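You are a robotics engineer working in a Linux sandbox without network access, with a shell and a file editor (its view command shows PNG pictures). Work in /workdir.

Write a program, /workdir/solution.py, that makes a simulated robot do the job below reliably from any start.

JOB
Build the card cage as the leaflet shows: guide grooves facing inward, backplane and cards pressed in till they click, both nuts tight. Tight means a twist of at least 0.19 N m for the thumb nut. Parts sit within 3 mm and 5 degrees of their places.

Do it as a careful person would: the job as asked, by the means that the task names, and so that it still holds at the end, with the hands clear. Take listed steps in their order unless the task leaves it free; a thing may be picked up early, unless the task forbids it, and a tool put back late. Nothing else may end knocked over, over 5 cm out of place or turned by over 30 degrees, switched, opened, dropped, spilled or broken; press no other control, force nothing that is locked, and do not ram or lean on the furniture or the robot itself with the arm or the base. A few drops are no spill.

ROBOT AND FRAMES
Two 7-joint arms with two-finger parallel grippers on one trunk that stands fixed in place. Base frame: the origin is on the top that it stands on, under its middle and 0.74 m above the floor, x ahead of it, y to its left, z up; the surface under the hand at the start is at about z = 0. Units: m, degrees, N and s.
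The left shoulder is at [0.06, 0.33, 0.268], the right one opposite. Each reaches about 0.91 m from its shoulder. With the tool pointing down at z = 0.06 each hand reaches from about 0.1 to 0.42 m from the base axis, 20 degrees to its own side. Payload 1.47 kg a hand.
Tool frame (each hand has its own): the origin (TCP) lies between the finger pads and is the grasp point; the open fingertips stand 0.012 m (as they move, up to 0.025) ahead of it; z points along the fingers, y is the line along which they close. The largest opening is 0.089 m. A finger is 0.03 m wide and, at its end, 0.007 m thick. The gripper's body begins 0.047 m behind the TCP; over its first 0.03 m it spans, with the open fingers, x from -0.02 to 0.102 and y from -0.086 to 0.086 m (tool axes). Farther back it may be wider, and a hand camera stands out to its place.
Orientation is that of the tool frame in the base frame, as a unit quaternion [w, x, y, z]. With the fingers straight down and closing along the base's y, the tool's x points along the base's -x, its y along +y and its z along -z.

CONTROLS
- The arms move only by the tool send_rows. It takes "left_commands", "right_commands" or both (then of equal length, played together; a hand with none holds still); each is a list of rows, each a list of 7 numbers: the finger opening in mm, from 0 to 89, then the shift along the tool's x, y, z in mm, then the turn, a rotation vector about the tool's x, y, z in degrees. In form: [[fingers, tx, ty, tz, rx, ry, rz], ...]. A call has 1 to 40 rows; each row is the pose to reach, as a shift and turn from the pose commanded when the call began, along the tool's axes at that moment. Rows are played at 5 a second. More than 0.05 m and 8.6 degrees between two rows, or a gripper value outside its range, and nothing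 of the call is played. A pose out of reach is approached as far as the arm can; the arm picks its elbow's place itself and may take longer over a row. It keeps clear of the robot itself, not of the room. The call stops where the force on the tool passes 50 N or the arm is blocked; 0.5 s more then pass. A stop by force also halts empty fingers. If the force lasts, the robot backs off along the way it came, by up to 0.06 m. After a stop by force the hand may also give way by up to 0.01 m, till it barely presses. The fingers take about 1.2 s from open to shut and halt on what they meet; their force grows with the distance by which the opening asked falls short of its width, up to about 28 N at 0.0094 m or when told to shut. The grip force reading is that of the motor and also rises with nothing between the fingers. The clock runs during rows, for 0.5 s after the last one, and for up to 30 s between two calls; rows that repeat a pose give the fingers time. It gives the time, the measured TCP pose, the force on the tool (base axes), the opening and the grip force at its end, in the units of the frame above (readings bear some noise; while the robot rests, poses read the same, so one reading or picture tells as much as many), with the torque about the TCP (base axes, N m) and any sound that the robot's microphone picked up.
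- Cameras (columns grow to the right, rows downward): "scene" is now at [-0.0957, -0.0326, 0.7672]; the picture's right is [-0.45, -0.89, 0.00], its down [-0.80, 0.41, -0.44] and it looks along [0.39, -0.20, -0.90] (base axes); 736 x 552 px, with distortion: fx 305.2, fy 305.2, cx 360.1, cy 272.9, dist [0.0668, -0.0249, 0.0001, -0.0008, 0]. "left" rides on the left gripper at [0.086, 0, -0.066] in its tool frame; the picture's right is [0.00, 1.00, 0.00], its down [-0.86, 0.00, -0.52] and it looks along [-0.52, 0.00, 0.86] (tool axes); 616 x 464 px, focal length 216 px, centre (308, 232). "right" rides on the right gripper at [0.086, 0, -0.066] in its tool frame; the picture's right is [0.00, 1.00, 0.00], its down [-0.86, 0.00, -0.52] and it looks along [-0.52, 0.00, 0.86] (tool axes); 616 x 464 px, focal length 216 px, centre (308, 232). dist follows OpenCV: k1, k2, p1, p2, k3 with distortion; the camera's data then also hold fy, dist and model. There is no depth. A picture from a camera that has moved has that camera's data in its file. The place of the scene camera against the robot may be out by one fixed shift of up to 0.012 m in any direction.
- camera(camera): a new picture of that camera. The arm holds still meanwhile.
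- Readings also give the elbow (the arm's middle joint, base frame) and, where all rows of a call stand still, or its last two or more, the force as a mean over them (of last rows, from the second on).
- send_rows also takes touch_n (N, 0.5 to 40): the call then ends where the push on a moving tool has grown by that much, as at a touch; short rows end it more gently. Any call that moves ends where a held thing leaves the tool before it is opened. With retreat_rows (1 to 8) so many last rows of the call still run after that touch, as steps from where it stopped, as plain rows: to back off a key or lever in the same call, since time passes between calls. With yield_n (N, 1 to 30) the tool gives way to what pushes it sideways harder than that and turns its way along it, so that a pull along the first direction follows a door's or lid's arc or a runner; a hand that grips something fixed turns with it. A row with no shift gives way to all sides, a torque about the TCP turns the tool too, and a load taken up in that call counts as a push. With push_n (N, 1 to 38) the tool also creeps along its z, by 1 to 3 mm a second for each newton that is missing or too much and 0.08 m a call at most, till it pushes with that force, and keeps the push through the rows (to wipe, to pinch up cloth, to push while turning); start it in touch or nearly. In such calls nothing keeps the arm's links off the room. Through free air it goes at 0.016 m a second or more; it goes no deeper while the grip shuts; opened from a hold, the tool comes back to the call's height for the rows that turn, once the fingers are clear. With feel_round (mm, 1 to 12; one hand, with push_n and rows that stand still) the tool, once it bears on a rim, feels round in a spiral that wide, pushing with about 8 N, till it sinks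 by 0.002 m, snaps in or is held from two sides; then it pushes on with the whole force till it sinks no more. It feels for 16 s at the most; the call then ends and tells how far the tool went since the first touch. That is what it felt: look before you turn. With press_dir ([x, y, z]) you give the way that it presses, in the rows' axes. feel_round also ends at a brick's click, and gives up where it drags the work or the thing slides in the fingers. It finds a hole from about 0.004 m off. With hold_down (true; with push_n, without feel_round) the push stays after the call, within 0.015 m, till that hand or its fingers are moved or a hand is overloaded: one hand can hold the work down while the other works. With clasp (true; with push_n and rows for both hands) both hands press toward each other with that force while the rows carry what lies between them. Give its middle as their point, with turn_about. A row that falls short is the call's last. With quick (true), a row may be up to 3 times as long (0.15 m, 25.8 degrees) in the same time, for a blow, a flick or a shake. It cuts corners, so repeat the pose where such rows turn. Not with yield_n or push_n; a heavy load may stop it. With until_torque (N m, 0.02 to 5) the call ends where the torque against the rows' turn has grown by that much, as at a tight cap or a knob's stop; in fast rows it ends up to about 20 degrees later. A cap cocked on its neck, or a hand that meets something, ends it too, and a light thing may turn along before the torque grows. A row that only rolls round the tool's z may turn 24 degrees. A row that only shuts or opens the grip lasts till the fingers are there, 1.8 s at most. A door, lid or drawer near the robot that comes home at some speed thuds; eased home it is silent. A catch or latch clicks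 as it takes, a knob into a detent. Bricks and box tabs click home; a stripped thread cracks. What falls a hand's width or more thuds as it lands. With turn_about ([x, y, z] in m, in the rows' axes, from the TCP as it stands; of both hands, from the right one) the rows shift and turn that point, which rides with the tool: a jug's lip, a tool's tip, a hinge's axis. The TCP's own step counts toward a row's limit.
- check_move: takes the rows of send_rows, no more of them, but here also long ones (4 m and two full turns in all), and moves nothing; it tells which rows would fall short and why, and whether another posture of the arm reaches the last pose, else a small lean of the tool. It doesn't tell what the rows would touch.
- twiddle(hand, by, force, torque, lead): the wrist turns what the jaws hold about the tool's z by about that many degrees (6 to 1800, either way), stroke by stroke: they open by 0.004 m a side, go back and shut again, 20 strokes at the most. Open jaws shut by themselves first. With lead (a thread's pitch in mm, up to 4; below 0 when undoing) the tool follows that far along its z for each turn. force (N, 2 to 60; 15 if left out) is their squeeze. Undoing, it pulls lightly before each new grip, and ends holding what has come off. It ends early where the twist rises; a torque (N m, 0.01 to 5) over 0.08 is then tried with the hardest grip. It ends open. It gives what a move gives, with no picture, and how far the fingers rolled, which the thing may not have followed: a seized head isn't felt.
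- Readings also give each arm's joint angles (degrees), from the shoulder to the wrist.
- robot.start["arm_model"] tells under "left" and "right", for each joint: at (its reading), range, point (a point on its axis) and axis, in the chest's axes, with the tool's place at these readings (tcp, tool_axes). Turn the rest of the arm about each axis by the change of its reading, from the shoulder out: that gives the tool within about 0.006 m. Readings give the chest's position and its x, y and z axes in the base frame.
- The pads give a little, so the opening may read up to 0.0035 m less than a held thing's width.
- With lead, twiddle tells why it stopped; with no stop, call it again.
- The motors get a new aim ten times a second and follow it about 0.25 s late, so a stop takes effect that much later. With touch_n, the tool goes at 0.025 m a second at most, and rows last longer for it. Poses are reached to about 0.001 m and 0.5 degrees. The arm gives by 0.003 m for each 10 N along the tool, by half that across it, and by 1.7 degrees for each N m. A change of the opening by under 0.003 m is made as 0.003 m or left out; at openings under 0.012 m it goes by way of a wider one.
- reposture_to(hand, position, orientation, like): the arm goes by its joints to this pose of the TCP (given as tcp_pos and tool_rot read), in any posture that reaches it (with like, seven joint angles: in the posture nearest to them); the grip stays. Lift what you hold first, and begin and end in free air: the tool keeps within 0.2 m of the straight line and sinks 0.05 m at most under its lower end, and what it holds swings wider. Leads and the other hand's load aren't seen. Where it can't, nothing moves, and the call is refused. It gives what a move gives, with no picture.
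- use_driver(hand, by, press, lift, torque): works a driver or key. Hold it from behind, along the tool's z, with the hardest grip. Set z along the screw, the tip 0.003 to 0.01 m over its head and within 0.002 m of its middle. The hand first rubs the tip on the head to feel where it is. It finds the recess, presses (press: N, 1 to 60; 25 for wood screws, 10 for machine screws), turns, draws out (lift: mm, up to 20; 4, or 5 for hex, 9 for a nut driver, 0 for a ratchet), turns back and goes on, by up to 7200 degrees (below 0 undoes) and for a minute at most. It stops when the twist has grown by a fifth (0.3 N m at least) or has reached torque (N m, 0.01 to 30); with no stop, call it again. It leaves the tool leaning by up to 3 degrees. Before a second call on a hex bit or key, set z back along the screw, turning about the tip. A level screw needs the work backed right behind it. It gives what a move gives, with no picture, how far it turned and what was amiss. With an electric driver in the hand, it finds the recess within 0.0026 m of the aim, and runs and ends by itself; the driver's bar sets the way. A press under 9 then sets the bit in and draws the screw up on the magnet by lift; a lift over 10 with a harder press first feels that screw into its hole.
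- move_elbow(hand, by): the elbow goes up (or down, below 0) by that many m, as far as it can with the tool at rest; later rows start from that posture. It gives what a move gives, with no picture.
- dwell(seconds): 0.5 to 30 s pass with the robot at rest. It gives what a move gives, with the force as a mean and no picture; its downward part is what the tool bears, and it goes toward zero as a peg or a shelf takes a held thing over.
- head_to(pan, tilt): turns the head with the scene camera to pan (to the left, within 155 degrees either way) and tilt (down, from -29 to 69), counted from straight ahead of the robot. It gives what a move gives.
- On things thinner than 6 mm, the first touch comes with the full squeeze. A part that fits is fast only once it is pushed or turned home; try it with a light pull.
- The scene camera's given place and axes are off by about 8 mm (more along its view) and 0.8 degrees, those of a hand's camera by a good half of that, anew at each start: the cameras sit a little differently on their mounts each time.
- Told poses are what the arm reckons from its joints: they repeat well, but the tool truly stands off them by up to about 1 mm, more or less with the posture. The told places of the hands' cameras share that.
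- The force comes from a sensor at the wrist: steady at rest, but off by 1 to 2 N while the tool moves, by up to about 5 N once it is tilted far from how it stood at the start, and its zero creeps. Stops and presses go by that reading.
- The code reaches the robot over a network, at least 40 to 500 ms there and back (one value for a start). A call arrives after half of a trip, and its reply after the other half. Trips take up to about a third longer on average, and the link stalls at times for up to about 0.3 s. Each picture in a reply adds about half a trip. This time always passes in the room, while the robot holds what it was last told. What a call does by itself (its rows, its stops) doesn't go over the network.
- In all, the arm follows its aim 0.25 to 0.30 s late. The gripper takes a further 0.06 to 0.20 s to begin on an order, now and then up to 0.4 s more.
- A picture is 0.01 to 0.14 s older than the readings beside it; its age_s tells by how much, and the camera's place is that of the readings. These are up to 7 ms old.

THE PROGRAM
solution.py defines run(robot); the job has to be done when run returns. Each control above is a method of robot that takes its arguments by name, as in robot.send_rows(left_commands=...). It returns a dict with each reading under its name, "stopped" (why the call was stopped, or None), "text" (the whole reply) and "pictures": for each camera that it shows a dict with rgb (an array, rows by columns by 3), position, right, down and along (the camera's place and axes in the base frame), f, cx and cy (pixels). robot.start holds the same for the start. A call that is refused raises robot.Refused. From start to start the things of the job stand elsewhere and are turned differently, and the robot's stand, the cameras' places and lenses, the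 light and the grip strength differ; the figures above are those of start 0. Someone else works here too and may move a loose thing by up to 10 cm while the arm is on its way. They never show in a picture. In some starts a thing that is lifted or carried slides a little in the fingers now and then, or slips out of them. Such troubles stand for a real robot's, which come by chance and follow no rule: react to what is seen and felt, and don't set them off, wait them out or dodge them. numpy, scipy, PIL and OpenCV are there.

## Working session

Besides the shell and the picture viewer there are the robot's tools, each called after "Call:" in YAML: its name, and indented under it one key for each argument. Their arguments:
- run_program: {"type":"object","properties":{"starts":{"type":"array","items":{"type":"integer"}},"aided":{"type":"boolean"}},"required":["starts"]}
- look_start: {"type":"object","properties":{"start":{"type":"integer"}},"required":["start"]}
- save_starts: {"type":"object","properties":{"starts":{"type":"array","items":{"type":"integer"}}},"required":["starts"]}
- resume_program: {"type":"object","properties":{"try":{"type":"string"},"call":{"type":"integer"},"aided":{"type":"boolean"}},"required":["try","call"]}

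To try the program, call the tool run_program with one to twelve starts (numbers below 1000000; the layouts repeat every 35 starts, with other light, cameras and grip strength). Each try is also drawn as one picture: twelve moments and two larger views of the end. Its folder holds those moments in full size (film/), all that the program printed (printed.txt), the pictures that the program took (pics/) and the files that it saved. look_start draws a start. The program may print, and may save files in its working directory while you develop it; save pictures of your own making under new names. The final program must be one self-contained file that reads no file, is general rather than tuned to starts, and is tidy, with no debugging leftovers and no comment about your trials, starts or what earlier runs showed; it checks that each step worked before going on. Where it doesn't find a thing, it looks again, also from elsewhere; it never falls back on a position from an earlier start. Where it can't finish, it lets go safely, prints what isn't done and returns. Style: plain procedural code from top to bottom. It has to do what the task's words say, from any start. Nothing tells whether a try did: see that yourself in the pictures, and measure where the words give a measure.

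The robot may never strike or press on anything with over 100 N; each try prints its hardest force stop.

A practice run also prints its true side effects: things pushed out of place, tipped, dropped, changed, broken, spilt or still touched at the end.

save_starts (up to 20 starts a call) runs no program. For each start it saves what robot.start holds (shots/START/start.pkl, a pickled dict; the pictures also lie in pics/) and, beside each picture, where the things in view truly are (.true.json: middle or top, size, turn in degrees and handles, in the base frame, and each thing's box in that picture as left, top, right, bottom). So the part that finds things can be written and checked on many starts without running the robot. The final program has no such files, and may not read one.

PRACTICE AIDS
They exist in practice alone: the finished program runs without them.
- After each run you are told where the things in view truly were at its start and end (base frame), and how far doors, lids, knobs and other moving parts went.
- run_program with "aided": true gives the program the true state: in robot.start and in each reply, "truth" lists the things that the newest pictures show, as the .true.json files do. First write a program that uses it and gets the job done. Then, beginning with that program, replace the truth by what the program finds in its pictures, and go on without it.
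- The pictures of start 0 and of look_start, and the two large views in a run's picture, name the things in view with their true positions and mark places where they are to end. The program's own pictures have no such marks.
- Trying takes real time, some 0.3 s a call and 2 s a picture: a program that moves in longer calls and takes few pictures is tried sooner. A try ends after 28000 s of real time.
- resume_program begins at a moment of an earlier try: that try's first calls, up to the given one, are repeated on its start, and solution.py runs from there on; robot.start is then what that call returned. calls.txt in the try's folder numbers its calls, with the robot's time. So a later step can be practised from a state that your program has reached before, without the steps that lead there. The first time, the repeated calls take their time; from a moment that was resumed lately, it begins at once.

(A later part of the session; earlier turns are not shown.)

```bash
cd /workdir && grep -E "DRAG" runs/02[5-9]*/log.txt | cut -c1-220 | head; cat src/j_work.py
```

```text
runs/028_start33/log.txt:DRAG second nut right [ 30.64 -25.71   0.  ]
runs/028_start34/log.txt:DRAG yellow card right [37.59 13.68  0.  ]


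# ---------------------------------------------------------------- the steps of the job
# For each kind of part: how far above its seat it meets the cage; below which height it is caught and may be
# pushed on; how far above the seat it is let down to; and below which height it counts as in.

FITS = {'backplane': (14.5, 10, -1, 4), 'guide': (19.5, 20, -2.5, 8), 'card': (67, 63.5, -1, 9),
        'bar': (25, 21.5, 13.5, 17.5), 'nut': (13, 16, 3, 10)}
CLICKING = ('backplane', 'card')
THREAD = 6.5  # how far above its seat a nut lies before it is turned
NUDGES = ((0, 0), (0, 0), (0, 1), (0, -1), (1, 0), (-1, 0), (1.3, 1.3), (-1.3, -1.3), (1.3, -1.3), (-1.3, 1.3))


def has_hold(hand):
    return -3.5 < gap_of(hand) - state['way']['width'] < 2.5


def check_hold(hand):
    if not has_hold(hand):
        raise RuntimeError(f'the {hand} hand has no proper hold')


def tool_for(hand, T):
    """The pose of the tool that brings its load to this pose."""
    return T @ inv(things[load_of(hand)]['pose'])


def choose_way(name, aside):
    """Plans how to bring the part to its seat or, if it lies badly or is to go aside, to a better spot first."""
    goals, lift = [where('cage') @ T for T in seats(name)], max(FITS[kind(name)][2], 0)
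    may_stand = things[name]['base'] in (None, 'spot') and name not in CARDS
    way = {'cost': np.inf} if may_stand and (aside or is_lying(name)) else plan(name, goals, lift)
    if may_stand and way['cost'] > 80:
        way = min(way, plan_relay(name, goals, lift), key=lambda choice: choice['cost'])
    if way['cost'] == np.inf and is_lying(name):
        way = plan_turn(name, goals)
    if way['cost'] == np.inf:
        raise RuntimeError(f'no hand can bring the {name} to its seat')
    _log('PLAN', name, way['hand'], round(way['cost']), twist(way['grip']), bearing(way['hand'], way['start']), bearing(way['hand'], way['goal']), way.get('relay', ''))
    state['way'] = {**way, 'seat': inv(where('cage')) @ way['goal']}
    put(name, way['start'], things[name]['base'])
    return way['hand'], way['grip'], way['width']


def fetch(name, aside):
    """Comes down on the part from above, grips it and lifts it."""
    base = things[name]['base']
    for _ in range(4):
        hand, grip, width = choose_way(name, aside)
        go(hand, raised(where(name) @ grip, hand_blocks(width + CLEARANCE)))
        if base or is_in_place(name, look(hand)):
            break
    things[name]['tried'].append((hand, state['way']['number']))
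    hover = top_of(name) + 12 - carry(where(name) @ grip, [(x, 0, fingertip(width)) for x in (-15, 15)])[:, 2].min()
    move(hand, raised(where(name) @ grip, hand_blocks(width + CLEARANCE)), gap=width + CLEARANCE)
    move(hand, moved(where(name) @ grip, (0, 0, hover)), rests=1)
    view = look(hand)
    if refit(base or name, view, 3) < SURE or (base and refit_rider(name, view, (0.5, 0.5, 0.3, 0.3, 0.3, 0.5)) < SURE):
        raise RuntimeError(f'the {name} is not where it was')
    T = where(name) @ grip
    if move(hand, moved(T, (0, 0, hover - 4)), T, rests=1, touch_n=5):
        if where(hand)[2, 3] > T[2, 3] + 2:
            raise RuntimeError(f'the fingers met something at the {name}')
        move(hand, moved(aim_of(hand), (0, 0, 1.2)))
    x, _, z, _, tip, _ = twist(inv(where(hand)) @ T)
    move(hand, gap=0)
    check_hold(hand)
    gripped = pose(x, 0, z, 0, tip, 0) @ inv(grip)
    things[name].update(base=hand, pose=gripped, gripped=gripped, origin=(base, things[name]['pose']))
    rise(hand)
    check_hold(hand)


def let_go(hand, base, T):
    """Opens the fingers and draws them up from the part, which then stands at this pose on the base."""
    move(hand, gap=state['way']['width'] + CLEARANCE)
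    things[load_of(hand)].update(base=base, pose=T)
    move(hand, moved(aim_of(hand), (0, 0, 6)), moved(aim_of(hand), (0, 0, 34)), rests=1)


def set_down(hand, base, T):
    """Lowers the load to this pose on the base, outside the cage."""
    go(hand, raised(tool_for(hand, where(base) @ T), loaded_hand(hand)))
    check_hold(hand)
    refit_load(hand, look(hand))
    goal = tool_for(hand, where(base) @ T)
    move(hand, raised(goal, loaded_hand(hand), 100 if base else 30))
    move(hand, moved(goal, (0, 0, -1)), touch_n=8)
    let_go(hand, base, T)
    rise(hand)


def way_in(hand, name, goal):
    """The tool's poses by which its load goes in; a card goes one corner first, leaning as suits the arm."""
    entry, _, depth, _ = FITS[kind(name)]
    if kind(name) != 'card':
        return [tool_for(hand, goal @ pose(z=z)) for z in (entry + 5, depth)]
    steps = ((-1.6, 5, 5), (-1.6, -3, 5), (0.9, -3, 5), (0.9, -4, 2.5), (0.9, -6, 0), (0, -10, 0), (0, depth - entry, 0))
    ways = [[tool_for(hand, goal @ pose(0, side * (50 + y), entry + 9 + z, -side * tilt) @ pose(0, -50 * side, -9))
             for y, z, tilt in steps] for side in (1, -1)]
    return min(ways, key=lambda way: strain(hand, way[1], 13, obstacles(name)))


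def let_in(hand, name, seat, high_view):
    """Lines the part up over its seat and lets it down, trying a little to the sides where it catches."""
    entry, caught, depth, inside = FITS[kind(name)]
    for nudge in NUDGES:
        move(hand, tool_for(hand, where('cage') @ seat @ pose(z=entry + 11)), rests=2)
        view = look(hand)
        if refit('cage', view, 1.5) < 0.45 and refit('cage', view, 5) < SURE:
            raise RuntimeError('the cage is not where it was')
        check_hold(hand)
        refit_load(hand, view, [high_view])
        state['tare'] = sensed(hand, 'wrist_force')
        goal = where('cage') @ seat @ pose(*nudge)
        move(hand, *way_in(hand, name, goal), touch_n=3.5)
        for push in (6, 9):
            height = (inv(goal) @ where(name))[2, 3]
            if depth + 5 < height < caught:
                _log('   push on', name, twist(inv(goal) @ where(name)))
                move(hand, moved(aim_of(hand), (0, 0, depth - height)), touch_n=push)
        _log('   let in', name, nudge, twist(inv(goal) @ where(name)))
        if (inv(goal) @ where(name))[2, 3] < inside:
            return
        move(hand, moved(aim_of(hand), (0, 0, 4)), *[tool_for(hand, goal @ pose(z=entry + z)) for z in (11, 50)], rests=1)
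        high_view = look(hand)
    raise RuntimeError(f'the {name} does not go in')


def press(hand, name):
    """Pushes the part down ever harder, giving way sideways, till it clicks."""
    start = aim_of(hand)
    for push in (10, 18, 24, 29, 34, 38, 42):
        if state['clicks'] == 0:
            x, y, z = sensed(hand, 'wrist_force') - state['tare']
            move(hand, moved(aim_of(hand), (0.15 * x, 0.15 * y, (z - push) / 2.7)), rests=2)
            _log('   press', push, twist(inv(where('cage') @ state['way']['seat']) @ where(name)))
    move(hand, moved(start, where(hand)[:3, 3] - start[:3, 3]))
    if state['clicks'] == 0:
        raise RuntimeError(f'the {name} does not click')


def is_seated(name, view):
    """Whether the picture shows the part at its pose in the cage, and no higher."""
    T = things[name]['pose']
    refit('cage', view, 1.5)
    refit_slide(name, [view], where(name), ((3, 0), (8, 0)))
    match = refit_rider(name, view, (1, 1, 1, 0.7, 0.7, 0.7))
    found, things[name]['pose'] = things[name]['pose'], T
    return match > 0.33 and is_near(T, found, 3.5, 4)


def place(hand, name):
    """Carries the load to the cage and puts it into its seat."""
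    seat = state['way']['seat']
    for _ in range(4):
        go(hand, raised(tool_for(hand, where('cage') @ seat), loaded_hand(hand)))
        check_hold(hand)
        view = look(hand)
        if is_in_place('cage', view):
            break
    refit_load(hand, view)
    move(hand, raised(tool_for(hand, where('cage') @ seat), loaded_hand(hand)))
    state['clicks'] = 0
    let_in(hand, name, seat, view)
    if kind(name) in CLICKING:
        press(hand, name)
    let_go(hand, 'cage', seat @ pose(z=THREAD * (name in NUTS)))
    things[name]['seated'] = is_seated(name, look(hand)) or state['clicks'] > 0
    recolour_cage()
    rise(hand)
    if not things[name]['seated']:
        raise RuntimeError(f'the {name} is not seen in its seat')


def make_room():
    """Drags the empty chassis a little, lifting it by a socket, if a stud stands too near an arm's column."""
    for _ in range(4):
        if (way := plan_shift()) is None:
            return
        hand, grip, shift = way
        _log('SHIFT', hand, twist(grip), shift)
        go(hand, raised(where('cage') @ grip, hand_blocks(32)))
        if not is_in_place('cage', look(hand)):
            continue
        move(hand, moved(where('cage') @ grip, (0, 0, 120)), gap=32, rests=2)
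        if refit('cage', look(hand), 3) > SURE:
            T = where('cage') @ grip
            if not move(hand, moved(T, (0, 0, 20)), T, touch_n=5):
                move(hand, gap=0)
                drag = [moved(T, share * (shift + 6 * unit(shift)) + (0, 0, 6)) for share in np.linspace(0, 1, 22)]
                move(hand, moved(T, (0, 0, 3)), drag[0], *drag, moved(T, shift + 3 * unit(shift) + (0, 0, 1)), rests=2)
                put('cage', moved(where('cage'), 0.9 * shift))
                move(hand, gap=32)
        rise(hand)
        is_in_place('cage', look(hand))


def plan_twist(name):
    """The hand and pose from which the nut can be turned through a whole stroke."""
    room, (x, y, z) = obstacles(name), where(name)[:3, 3]
    choices = []
    for hand in HANDS:
        for roll in range(-160, 11, 10):
            T = downward(x, y, z + 3 + fingertip(25), bearing(hand, where(name))[1] + 180 - roll)
            cost = max(strain(hand, T @ pose(rz=turn), 39, room) for turn in range(0, 151, 30))
            choices.append((cost + 10 * (hand in state['parked']), hand, T))
    return min(choices, key=lambda choice: choice[0])


def tighten(name):
    """Turns the nut down till the twist rises."""
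    cost, hand, T = plan_twist(name)
    _log('TWIST', name, hand, cost, bearing(hand, T))
    if cost == np.inf:
        raise RuntimeError(f'no hand can turn the {name}')
    grip = inv(where(name)) @ T
    go(hand, raised(T, hand_blocks(39)))
    move(hand, moved(T, (0, 0, 30)), gap=39, rests=2)
    if refit('cage', look(hand), 3) < SURE:
        raise RuntimeError('the cage is not where it was')
    T = where(name) @ grip
    if move(hand, moved(T, (0, 0, 24)), T, touch_n=5):
        raise RuntimeError(f'the fingers met something at the {name}')
    for _ in range(4):
        start = sensed(hand, 'joint angles')[6]
        stop = use('twiddle', hand=hand, by=1800, lead=1.0, torque=0.28)
        state['aim'][hand] = reading(hand)
        things[name]['pose'][2, 3] += (where(hand) @ inv(grip))[2, 3] - where(name)[2, 3]
        _log('   nut height', things[name]['pose'][2, 3])
        if stop:
            break
        back = (start - sensed(hand, 'joint angles')[6]) * MIRROR[hand][6]
        move(hand, aim_of(hand) @ pose(rz=back / 2), aim_of(hand) @ pose(rz=back), gap=39, turn=20)
        move(hand, where(name) @ grip)
    move(hand, gap=39)
    rise(hand)
    view = look(hand)
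    refit('cage', view, 3)
    refit_rider(name, view, (0.3, 0.3, 2.5, 0, 0, 0))
    if 'torque' not in stop or things[name]['pose'][2, 3] > seats(name)[0][2, 3] + 2.5:
        raise RuntimeError(f'the {name} is not down and tight')


def recover(name, failures):
    """Frees the working hand after a step has gone amiss, and finds out where the part is."""
    hand = next(hand for hand in HANDS if hand not in state['parked'])
    move(hand, rests=4)
    if load_of(hand) and has_hold(hand):
        rise(hand)
        if failures % 2 == 0:
            set_down(hand, *things[name]['origin'])
        return
    near, seat = where(name if is_known(name) else 'cage'), seats(name)[0] @ pose(z=THREAD * (name in NUTS))
    places = [(things[name]['base'], things[name]['pose'])]
    if load_of(hand) or not is_known(name):
        _log('LOST', name, twist(where(name)))
        places = [things[name]['origin'], ('cage', seat)]
        put(name, NOWHERE)
    move(hand, gap=min(max(gap_of(hand) + 8, 26), 89))
    rise(hand)
    if not things[name]['seated']:
        locate(name, [place for place in places if place[0] not in (None, 'spot')], near)
        if kind(name) not in CLICKING and is_near(where('cage') @ seat, where(name), 3, 3):
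            things[name].update(base='cage', pose=seat, seated=True)
            recolour_cage()


def draw_out(name):
    """Presses the shut fingers lightly on a fallen part and slides it into the open."""
    hand, T, shift = plan_drag(name)
    _log('DRAG', name, hand, shift)
    go(hand, raised(T, hand_blocks(0)))
    move(hand, gap=0)
    move(hand, moved(T, (0, 0, 8)))
    if move(hand, moved(T, (0, 0, 6 - top_of(name))), touch_n=3):
        T = aim_of(hand)
        move(hand, *[moved(T, max(share, 0) * shift) for share in np.linspace(-0.3, 1, 36)], push_n=8)
        state['aim'][hand] = reading(hand)
    rise(hand)
    move(hand, gap=39)
    search(name, moved(where(name), shift))


def advance(name, aside=False):
    """Takes the part to its seat or to a better spot; there a guide or a lying part is looked over again."""
    if things[name]['base'] == 'spot' and not can_be_taken(name):
        draw_out(name)
    if things[name]['base'] not in HANDS:
        fetch(name, aside)
    if 'relay' not in state['way']:
        place(things[name]['base'], name)
        return
    set_down(things[name]['base'], None, state['way']['goal'])
    if name in GUIDES or is_lying(name):
        search(name, where(name))
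        if not is_near(state['way']['goal'], where(name), 15, 20):
            raise RuntimeError(f'the {name} does not rest as it was put down')


def set_aside(name):
    """Moves a loose part from where the filled cage would hem it in, if there is a way."""
    goals = [where('cage') @ T for T in seats(name)]
    while things[name]['base'] in HANDS or (is_hemmed_in(name) and plan_relay(name, goals, 0)['cost'] < np.inf):
        advance(name, aside=True)


def install(name):
    """The leaflet's step for this part."""
    if name == 'backplane' and things[name]['base'] not in (*HANDS, 'cage'):
        make_room()
    while not things[name]['seated']:
        advance(name)
    if name in NUTS:
        tighten(name)


def attempt(step, name):
    """Does the step, anew where it goes amiss; tells whether it got done."""
    _snap(name) if step is install else _log('==== aside', name)
    for failures in range(7):
        try:
            if failures:
                recover(name, failures)
            step(name)
            return True
        except RuntimeError as trouble:
            print(f'{name}: {trouble}')
            _log('TROUBLE', name, trouble)
    return False


def begin(robot):
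    """Raises the hands and finds the things; tells whether all are found."""
    state.update(robot=robot, clicks=0, parked=set(), tool={}, offsets={hand: [] for hand in HANDS},
                 chance=np.random.default_rng(0))
    note_reply(robot.start)
    state.update(aim={hand: reading(hand) for hand in HANDS}, gap={hand: 89 for hand in HANDS})
    for _ in range(3):
        try:
            for hand in HANDS:
                move(hand, moved(aim_of(hand), (0, 0, max(HIGH - aim_of(hand)[2, 3], 0))))
            survey()
            return True
        except RuntimeError as trouble:
            print(f'looking round: {trouble}')
            _log('TROUBLE survey', trouble)
    return False


def clear_hand(hand):
    """Puts back what the hand still holds, or else lays it down where it is, and takes the hand up."""
    if load_of(hand) and has_hold(hand):
        try:
            set_down(hand, *things[load_of(hand)]['origin'])
        except RuntimeError:
            move(hand, moved(aim_of(hand), (0, 0, -aim_of(hand)[2, 3])), touch_n=5)
    move(hand, gap=min(max(gap_of(hand) + 8, 26), 89))
    rise(hand)
    move(hand, moved(aim_of(hand), (0, 0, np.clip(HIGH - aim_of(hand)[2, 3], 0, 100))))


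def run(robot):
    to_do = [(install, 'backplane'), *[(set_aside, name) for name in ('bar', *NUTS)],
             *[(install, name) for name in (*GUIDES, *CARDS, 'bar', *NUTS)]]
    if begin(robot):
        _skip(to_do)
        while to_do and attempt(*to_do[0]):
            to_do.pop(0)
    for hand in set(HANDS) - state['parked']:
        try:
            clear_hand(hand)
        except RuntimeError as trouble:
            print(f'{hand} hand: {trouble}')
    print('not done: ' + ', '.join(name for step, name in to_do if step is install) if to_do else 'the cage is built')
```

```bash
cd /workdir && cat src/g_plan.py
```

```text
# ---------------------------------------------------------------- choosing grips and ways
# For each kind of part, where it can be held: the place of the fingertips (x, y, z), the heading of the hand,
# the part's width there, and what speaks against that grip.

HOLDS = {'backplane': [(x, y, 3.6, 90, 12.2, 2 if abs(x) < 40 else 45) for x, (y, _) in zip(SLOTS, CONNECTORS)],
         'guide': [(0, 0, 67, 90, 14, 0), (0, 0, 67, 0, 12, 12)],
         'card': [(0, 0, 83.6, 90, 12.6, 0), (0, 0, 83.6, 0, 33.5, 25)],
         'bar': [(0, y, 3.5, 90, 16, abs(y) / 2) for y in (0, -40, 40, -82, 82)],
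         'nut': [(0, 0, 3, 90, 24.8, 0)]}
LEANS = (0, -10, 10, -20, 20, -30, 30, -45, -55)
# For a part that lies on its side: the point (along the part, above the mat) for the edge of slanting fingertips,
# and the places along the part for upright fingers.
LYING_HOLDS = {'guide': (70, 7, (44, 14, 74)), 'card': (85.5, 16.5, (99,)), 'nut': (4, 12.5, (7,))}
CLEARANCE = 14.0
CRUISE = 150.0
BERTH = {'trunk': 4, 'leaflet': 10, 'sheet': 10}


def kind(name):
    return next(word for word in name.split() if word in HOLDS)


def load_of(hand):
    return next((name for name in things if things[name]['base'] == hand), None)


def obstacles(*ignored):
    """All that a hand must keep clear of."""
    parts = [blocks(pose(), box(0, 0, -50, 0, 4000, 4000)[None])]
    for name in things:
        if name not in ignored and 'column' not in name:
            frames, halves = solids([name])
            parts.append((frames, halves + BERTH.get(name, 0)))
    return joined(parts)


def hand_blocks(gap, name=None, grip=None):
    """The gripper, with some room round all but its pads, and the part in that grip, in the tool frame."""
    frames, halves = blocks(pose(), gripper_boxes(gap))
    parts = [(frames, halves + np.array([5, 5, 3, 0, 2, 2, 0, 2, 2])[:, None])]
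    return joined(parts + ([blocks(inv(grip), things[name]['shape']['boxes'])] if name else []))


def raised(T, hand_parts, floor=CRUISE):
    """The pose lifted till all of the hand and its load is above the floor."""
    frames = T @ hand_parts[0]
    lowest = (frames[:, 2, 3] - (abs(frames[:, 2, :3]) * hand_parts[1]).sum(1)).min()
    return moved(T, (0, 0, max(floor - lowest, 0)))


def meets_column(hand, T, parts):
    """Whether the hand's parts come too near a column; that of the other arm has its bulky joints on top."""
    frames, heights, wrist = T @ parts[0], np.arange(0, 340, 12.0), carry(T, (0, 0, -200))
    for side in HANDS:
        if np.linalg.norm(wrist[:2] - SHOULDER[side][:2]) < (130 if side == hand else 200):
            return True
        axis = np.c_[np.tile(SHOULDER[side][:2], (len(heights), 1)), heights]
        inside = np.einsum('nki,nij->nkj', axis - frames[:, None, :3, 3], frames[:, :3, :3])
        distance = np.linalg.norm(np.maximum(abs(inside) - parts[1][:, None], 0), axis=2)
        if (distance < np.where((heights > 150) & (side != hand), 118, 72)).any():
            return True
    return False


def strain(hand, T, gap, room, name=None, grip=None):
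    """How hard it is for the arm to come straight down to the pose; infinite where it can't."""
    if T[2, 2] > -0.45:
        return np.inf
    gripper, loaded = hand_blocks(gap), hand_blocks(gap, name, grip)
    top, worst = raised(T, loaded), 0.0
    for share in (0, 1, 0.25, 0.5, 0.75):
        U = moved(T, share * (top[:3, 3] - T[:3, 3]))
        joints = posture(hand, U)
        if joints is None or meets_column(hand, U, gripper):
            return np.inf
        if overlap((U @ gripper[0], gripper[1]), room, 0.8 + 6 * (share == 1)):
            return np.inf
        distance = bearing(hand, U)[0]
        cramp = abs(joints[2]) / 3 + abs(joints[6]) / 30 + max(joints[3] - 172, 0) * abs(joints[4]) / 12
        worst = max(worst, cramp + max(270 - distance, distance - 560, 0) / 10)
    return worst


def is_lying(name):
    return bool(where(name)[2, 2] < 0.5)


def grips_of(name):
    """The tool poses in the part's frame by which it can be held: (cost, pose, width), the easiest first."""
    grips = []
    for x, y, z, heading, width, cost in HOLDS[kind(name)]:
        for lean in LEANS:
            for turn in (0, 180):
                G = downward(x, y, 0, heading + turn, lean) @ pose(np.clip(-0.3 * lean, -9, 9), 0, -fingertip(width))
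                corners = carry(G, [(side * 15, 0, fingertip(width)) for side in (1, -1)])
                grips.append((cost + abs(lean), moved(G, (0, 0, z - corners[:, 2].min())), width))
    return sorted(grips, key=lambda grip: grip[0])


def lying_grips(name):
    """The same for a part that lies on its side: slanting from its top end, to turn it upright, or from above."""
    T, (along, height, places), grips = where(name), LYING_HOLDS[kind(name)], []
    ground = pose(*T[:2, 3], 0, rz=np.degrees(np.arctan2(T[1, 2], T[0, 2])))
    width = next(width for *_, heading, width, _ in HOLDS[kind(name)] if abs((T @ pose(rz=heading))[2, 1]) < 0.5)
    for cost, heading, lean in ((0, 0, -60), (0, 0, -45), (15, 180, 30)):
        G = ground @ downward(along, 0, height, heading, lean)
        grips.append((cost, G @ pose((1.5 - height + 15 * abs(G[2, 0])) / G[2, 0], 0, -fingertip(width))))
    grips += [(20, ground @ downward(x, 0, 2.5 + fingertip(width), heading)) for x in places for heading in (0, 180)]
    return [(cost, inv(T) @ G, width) for cost, G in grips]


def alike(name, T):
    """The poses in which the part lies just as at T."""
    if T[2, 2] < 0.5:
        return [T] + [T @ pose(z=14, rx=180)] * (name in NUTS)
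    return [T @ pose(rz=turn) for turn in range(0, 360, max(things[name]['symmetry'], 30))]


def plan(name, goals, lift=0.0):
    """The easiest way to bring the part to one of the goals; its cost is infinite if there is none.

    lift is how far above the goal the hand lets go. A grip that was tried before counts as harder.
    """
    room, best = obstacles(name), {'cost': np.inf}
    for number, (cost, grip, width) in enumerate(lying_grips(name) if is_lying(name) else grips_of(name)):
        if cost > best['cost']:
            break
        opening = width + CLEARANCE
        for hand in HANDS:
            take, T = min(((strain(hand, T @ grip, opening, room, name, grip), T) for T in alike(name, where(name))),
                          key=lambda choice: choice[0])
            for goal in goals if take < np.inf else []:
                give = strain(hand, moved(goal @ grip, (0, 0, lift)), opening, room, name, grip)
                total = cost + take + give + 6 * (hand in state['parked']) + 12 * things[name]['tried'].count((hand, number))
                if total < best['cost']:
                    best = dict(cost=total, hand=hand, start=T, goal=goal, grip=grip, width=width, number=number)
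    return best


def can_be_taken(name):
    return plan(name, alike(name, where(name)))['cost'] < np.inf


def is_hemmed_in(name):
    """Whether a loose part can't be picked up any more once the cage is filled."""
    things['filling'] = {'shape': shape([], [box(0, 0, 0, 110, 150, 126)]), 'pose': np.eye(4), 'base': 'cage'}
    free = can_be_taken(name)
    del things['filling']
    return not free


def is_bare(T, boxes):
    """Whether the first look round showed nothing but mat under and about the boxes at this pose."""
    axes = np.linspace(boxes[:, 0].min(0) - 15, boxes[:, 1].max(0) + 15, 11).T
    points = carry(T, np.stack(np.meshgrid(*axes), -1).reshape(-1, 3))
    i, j = np.clip(np.rint((points[:, :2] - MAP_CORNER) / CELL).astype(int), 0, np.array(MAP_SIZE) - 1).T
    return state['mat'][j, i].min() > 0.45


def plan_via(name, rest, onward):
    """A way to a bare spot of the mat, on which the part is to rest in this pose; onward() is the cost from there."""
    before, boxes = dict(things[name]), things[name]['shape']['boxes']
    room, lying = solids(other for other in things if other != name), rest[2, 2] < 0.5
    stops = [pose(x, y, 0, rz=turn) @ rest for x in range(130, 531, 30) for y in range(-540, 541, 30)
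             for turn in range(0, 360 if lying else min(things[name]['symmetry'], 180), 45)]
    stops = [T for T in stops if is_bare(T, boxes) and not overlap(blocks(T, boxes), room, 22)]
    stops.sort(key=lambda T: max(bearing(hand, T)[0] for hand in HANDS) + np.linalg.norm(T[:2, 3] - (330, 0)))
    choices, count = [], 300 if lying else 60
    for T in stops[:30] + stops[30::2 * (len(stops) // count // 2) + 1]:
        ends = alike(name, T) + [T @ pose(rz=180)] * (not lying)
        first = plan(name, ends, 8 * (name in NUTS and is_lying(name) and not lying))
        if first['cost'] < np.inf:
            put(name, first['goal'])
            choices.append({**first, 'cost': first['cost'] + onward() + 30, 'relay': True})
            things[name].update(before)
        if sum(choice['cost'] < np.inf for choice in choices) == 3:
            break
    return min(choices + [{'cost': np.inf}], key=lambda choice: choice['cost'])


def plan_relay(name, goals, lift):
    """A way to stand the part on a spot from which it can go on to the goals."""
    return plan_via(name, pose(), lambda: np.inf if is_hemmed_in(name) else plan(name, goals, lift)['cost'])


def plan_turn(name, goals):
    """A way to lay a lying part down anew, so that it can then be stood up or, if it is a card, go to the goals."""
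    def onward():
        standing = [pose(*where(name)[:2, 3], rz=turn) for turn in range(0, 360, 45)]
        return plan(name, goals if name in CARDS else standing)['cost']
    return plan_via(name, things[name]['pose'], onward)


def plan_drag(name):
    """How to draw a part on its spot out to where it can be taken, with shut fingers on it: hand, pose and shift."""
    start, boxes, room = where('spot'), things[name]['shape']['boxes'], obstacles(name)
    others = solids(other for other in things if other != name)
    x, y, _ = carry(where(name), boxes[0].mean(0))
    presses = [downward(x, y, top_of(name) + fingertip(0), heading) for heading in range(0, 360, 15)]
    presses = [(hand, T) for hand in HANDS for T in presses if strain(hand, T, 0, room) < np.inf]
    for length in (40, 70, 100, 140, 180):
        choices = []
        for shift in [carry(pose(rz=direction), (length, 0, 0)) for direction in range(0, 360, 20)]:
            shares = np.linspace(0, 1, length // 10 + 1)[1:]
            if not any(overlap(blocks(moved(where(name), k * shift), boxes), others, 8 * k - 1) for k in shares):
                put('spot', moved(start, 0.7 * shift))
                if is_bare(moved(where(name), 0.3 * shift), 0.5 * boxes) and can_be_taken(name):
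                    choices += [(max(strain(hand, moved(T, k * shift), 0, room) for k in (0, 0.5, 1)), hand, T, shift)
                                for hand, T in presses]
                put('spot', start)
        if any(choice[0] < np.inf for choice in choices):
            return min(choices, key=lambda choice: choice[0])[1:]
    raise RuntimeError(f'no hand can get at the {name}')


def plan_shift():
    """How to slide the chassis so far off the arms' columns that a hand can turn the nuts: hand, grip and shift.

    Returns None if there is no need or no way.
    """
    def leeway(T):
        return min(bearing(hand, T @ pose(*stud))[0] for hand in HANDS for stud in STUDS)

    T, others = where('cage'), solids(name for name in things if name not in family('cage'))
    grips = [downward(x, y, 17 + fingertip(18), turn) for x in SLOTS[1:3] for y in (-52, 52) for turn in (0, 180)]
    for length in range(3, 43, 3) if leeway(T) < 150 else ():
        shifts = [carry(pose(rz=direction), (length, 0, 0)) for direction in range(0, 360, 15)]
        choices = [(strain(hand, T @ grip, 32, obstacles()) + strain(hand, moved(T, shift) @ grip, 32, obstacles('cage'))
                    + 6 * (hand in state['parked']) - grip[1, 3] / 10, hand, grip, shift)
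                   for shift in shifts if leeway(moved(T, shift)) > 156 and np.linalg.norm(T[:3, 3] + shift - state['home']) < 43
                   if not overlap(blocks(moved(T, shift), things['cage']['shape']['boxes']), others, 6)
                   for hand in HANDS for grip in grips]
        if any(choice[0] < np.inf for choice in choices):
            return min(choices, key=lambda choice: choice[0])[1:]
    return None


def seats(name):
    """The poses in the cage's frame at which a part may end."""
    if name == 'backplane':
        return [pose(z=14)]
    if name == 'bar':
        return [pose(0, 30, 103, rz=turn) for turn in (90, -90)]
    if name in CARDS:
        return [pose(SLOTS[CARDS.index(name)], 0, 21)]
    if name in NUTS:
        return alike(name, pose(*STUDS[NUTS.index(name)], 115))
    count = sum(things[guide]['base'] == 'cage' for guide in GUIDES if guide != name)
    return [pose(rz=180 * (count // 4)) @ pose(SLOTS[count % 4], 52, 9)]
```

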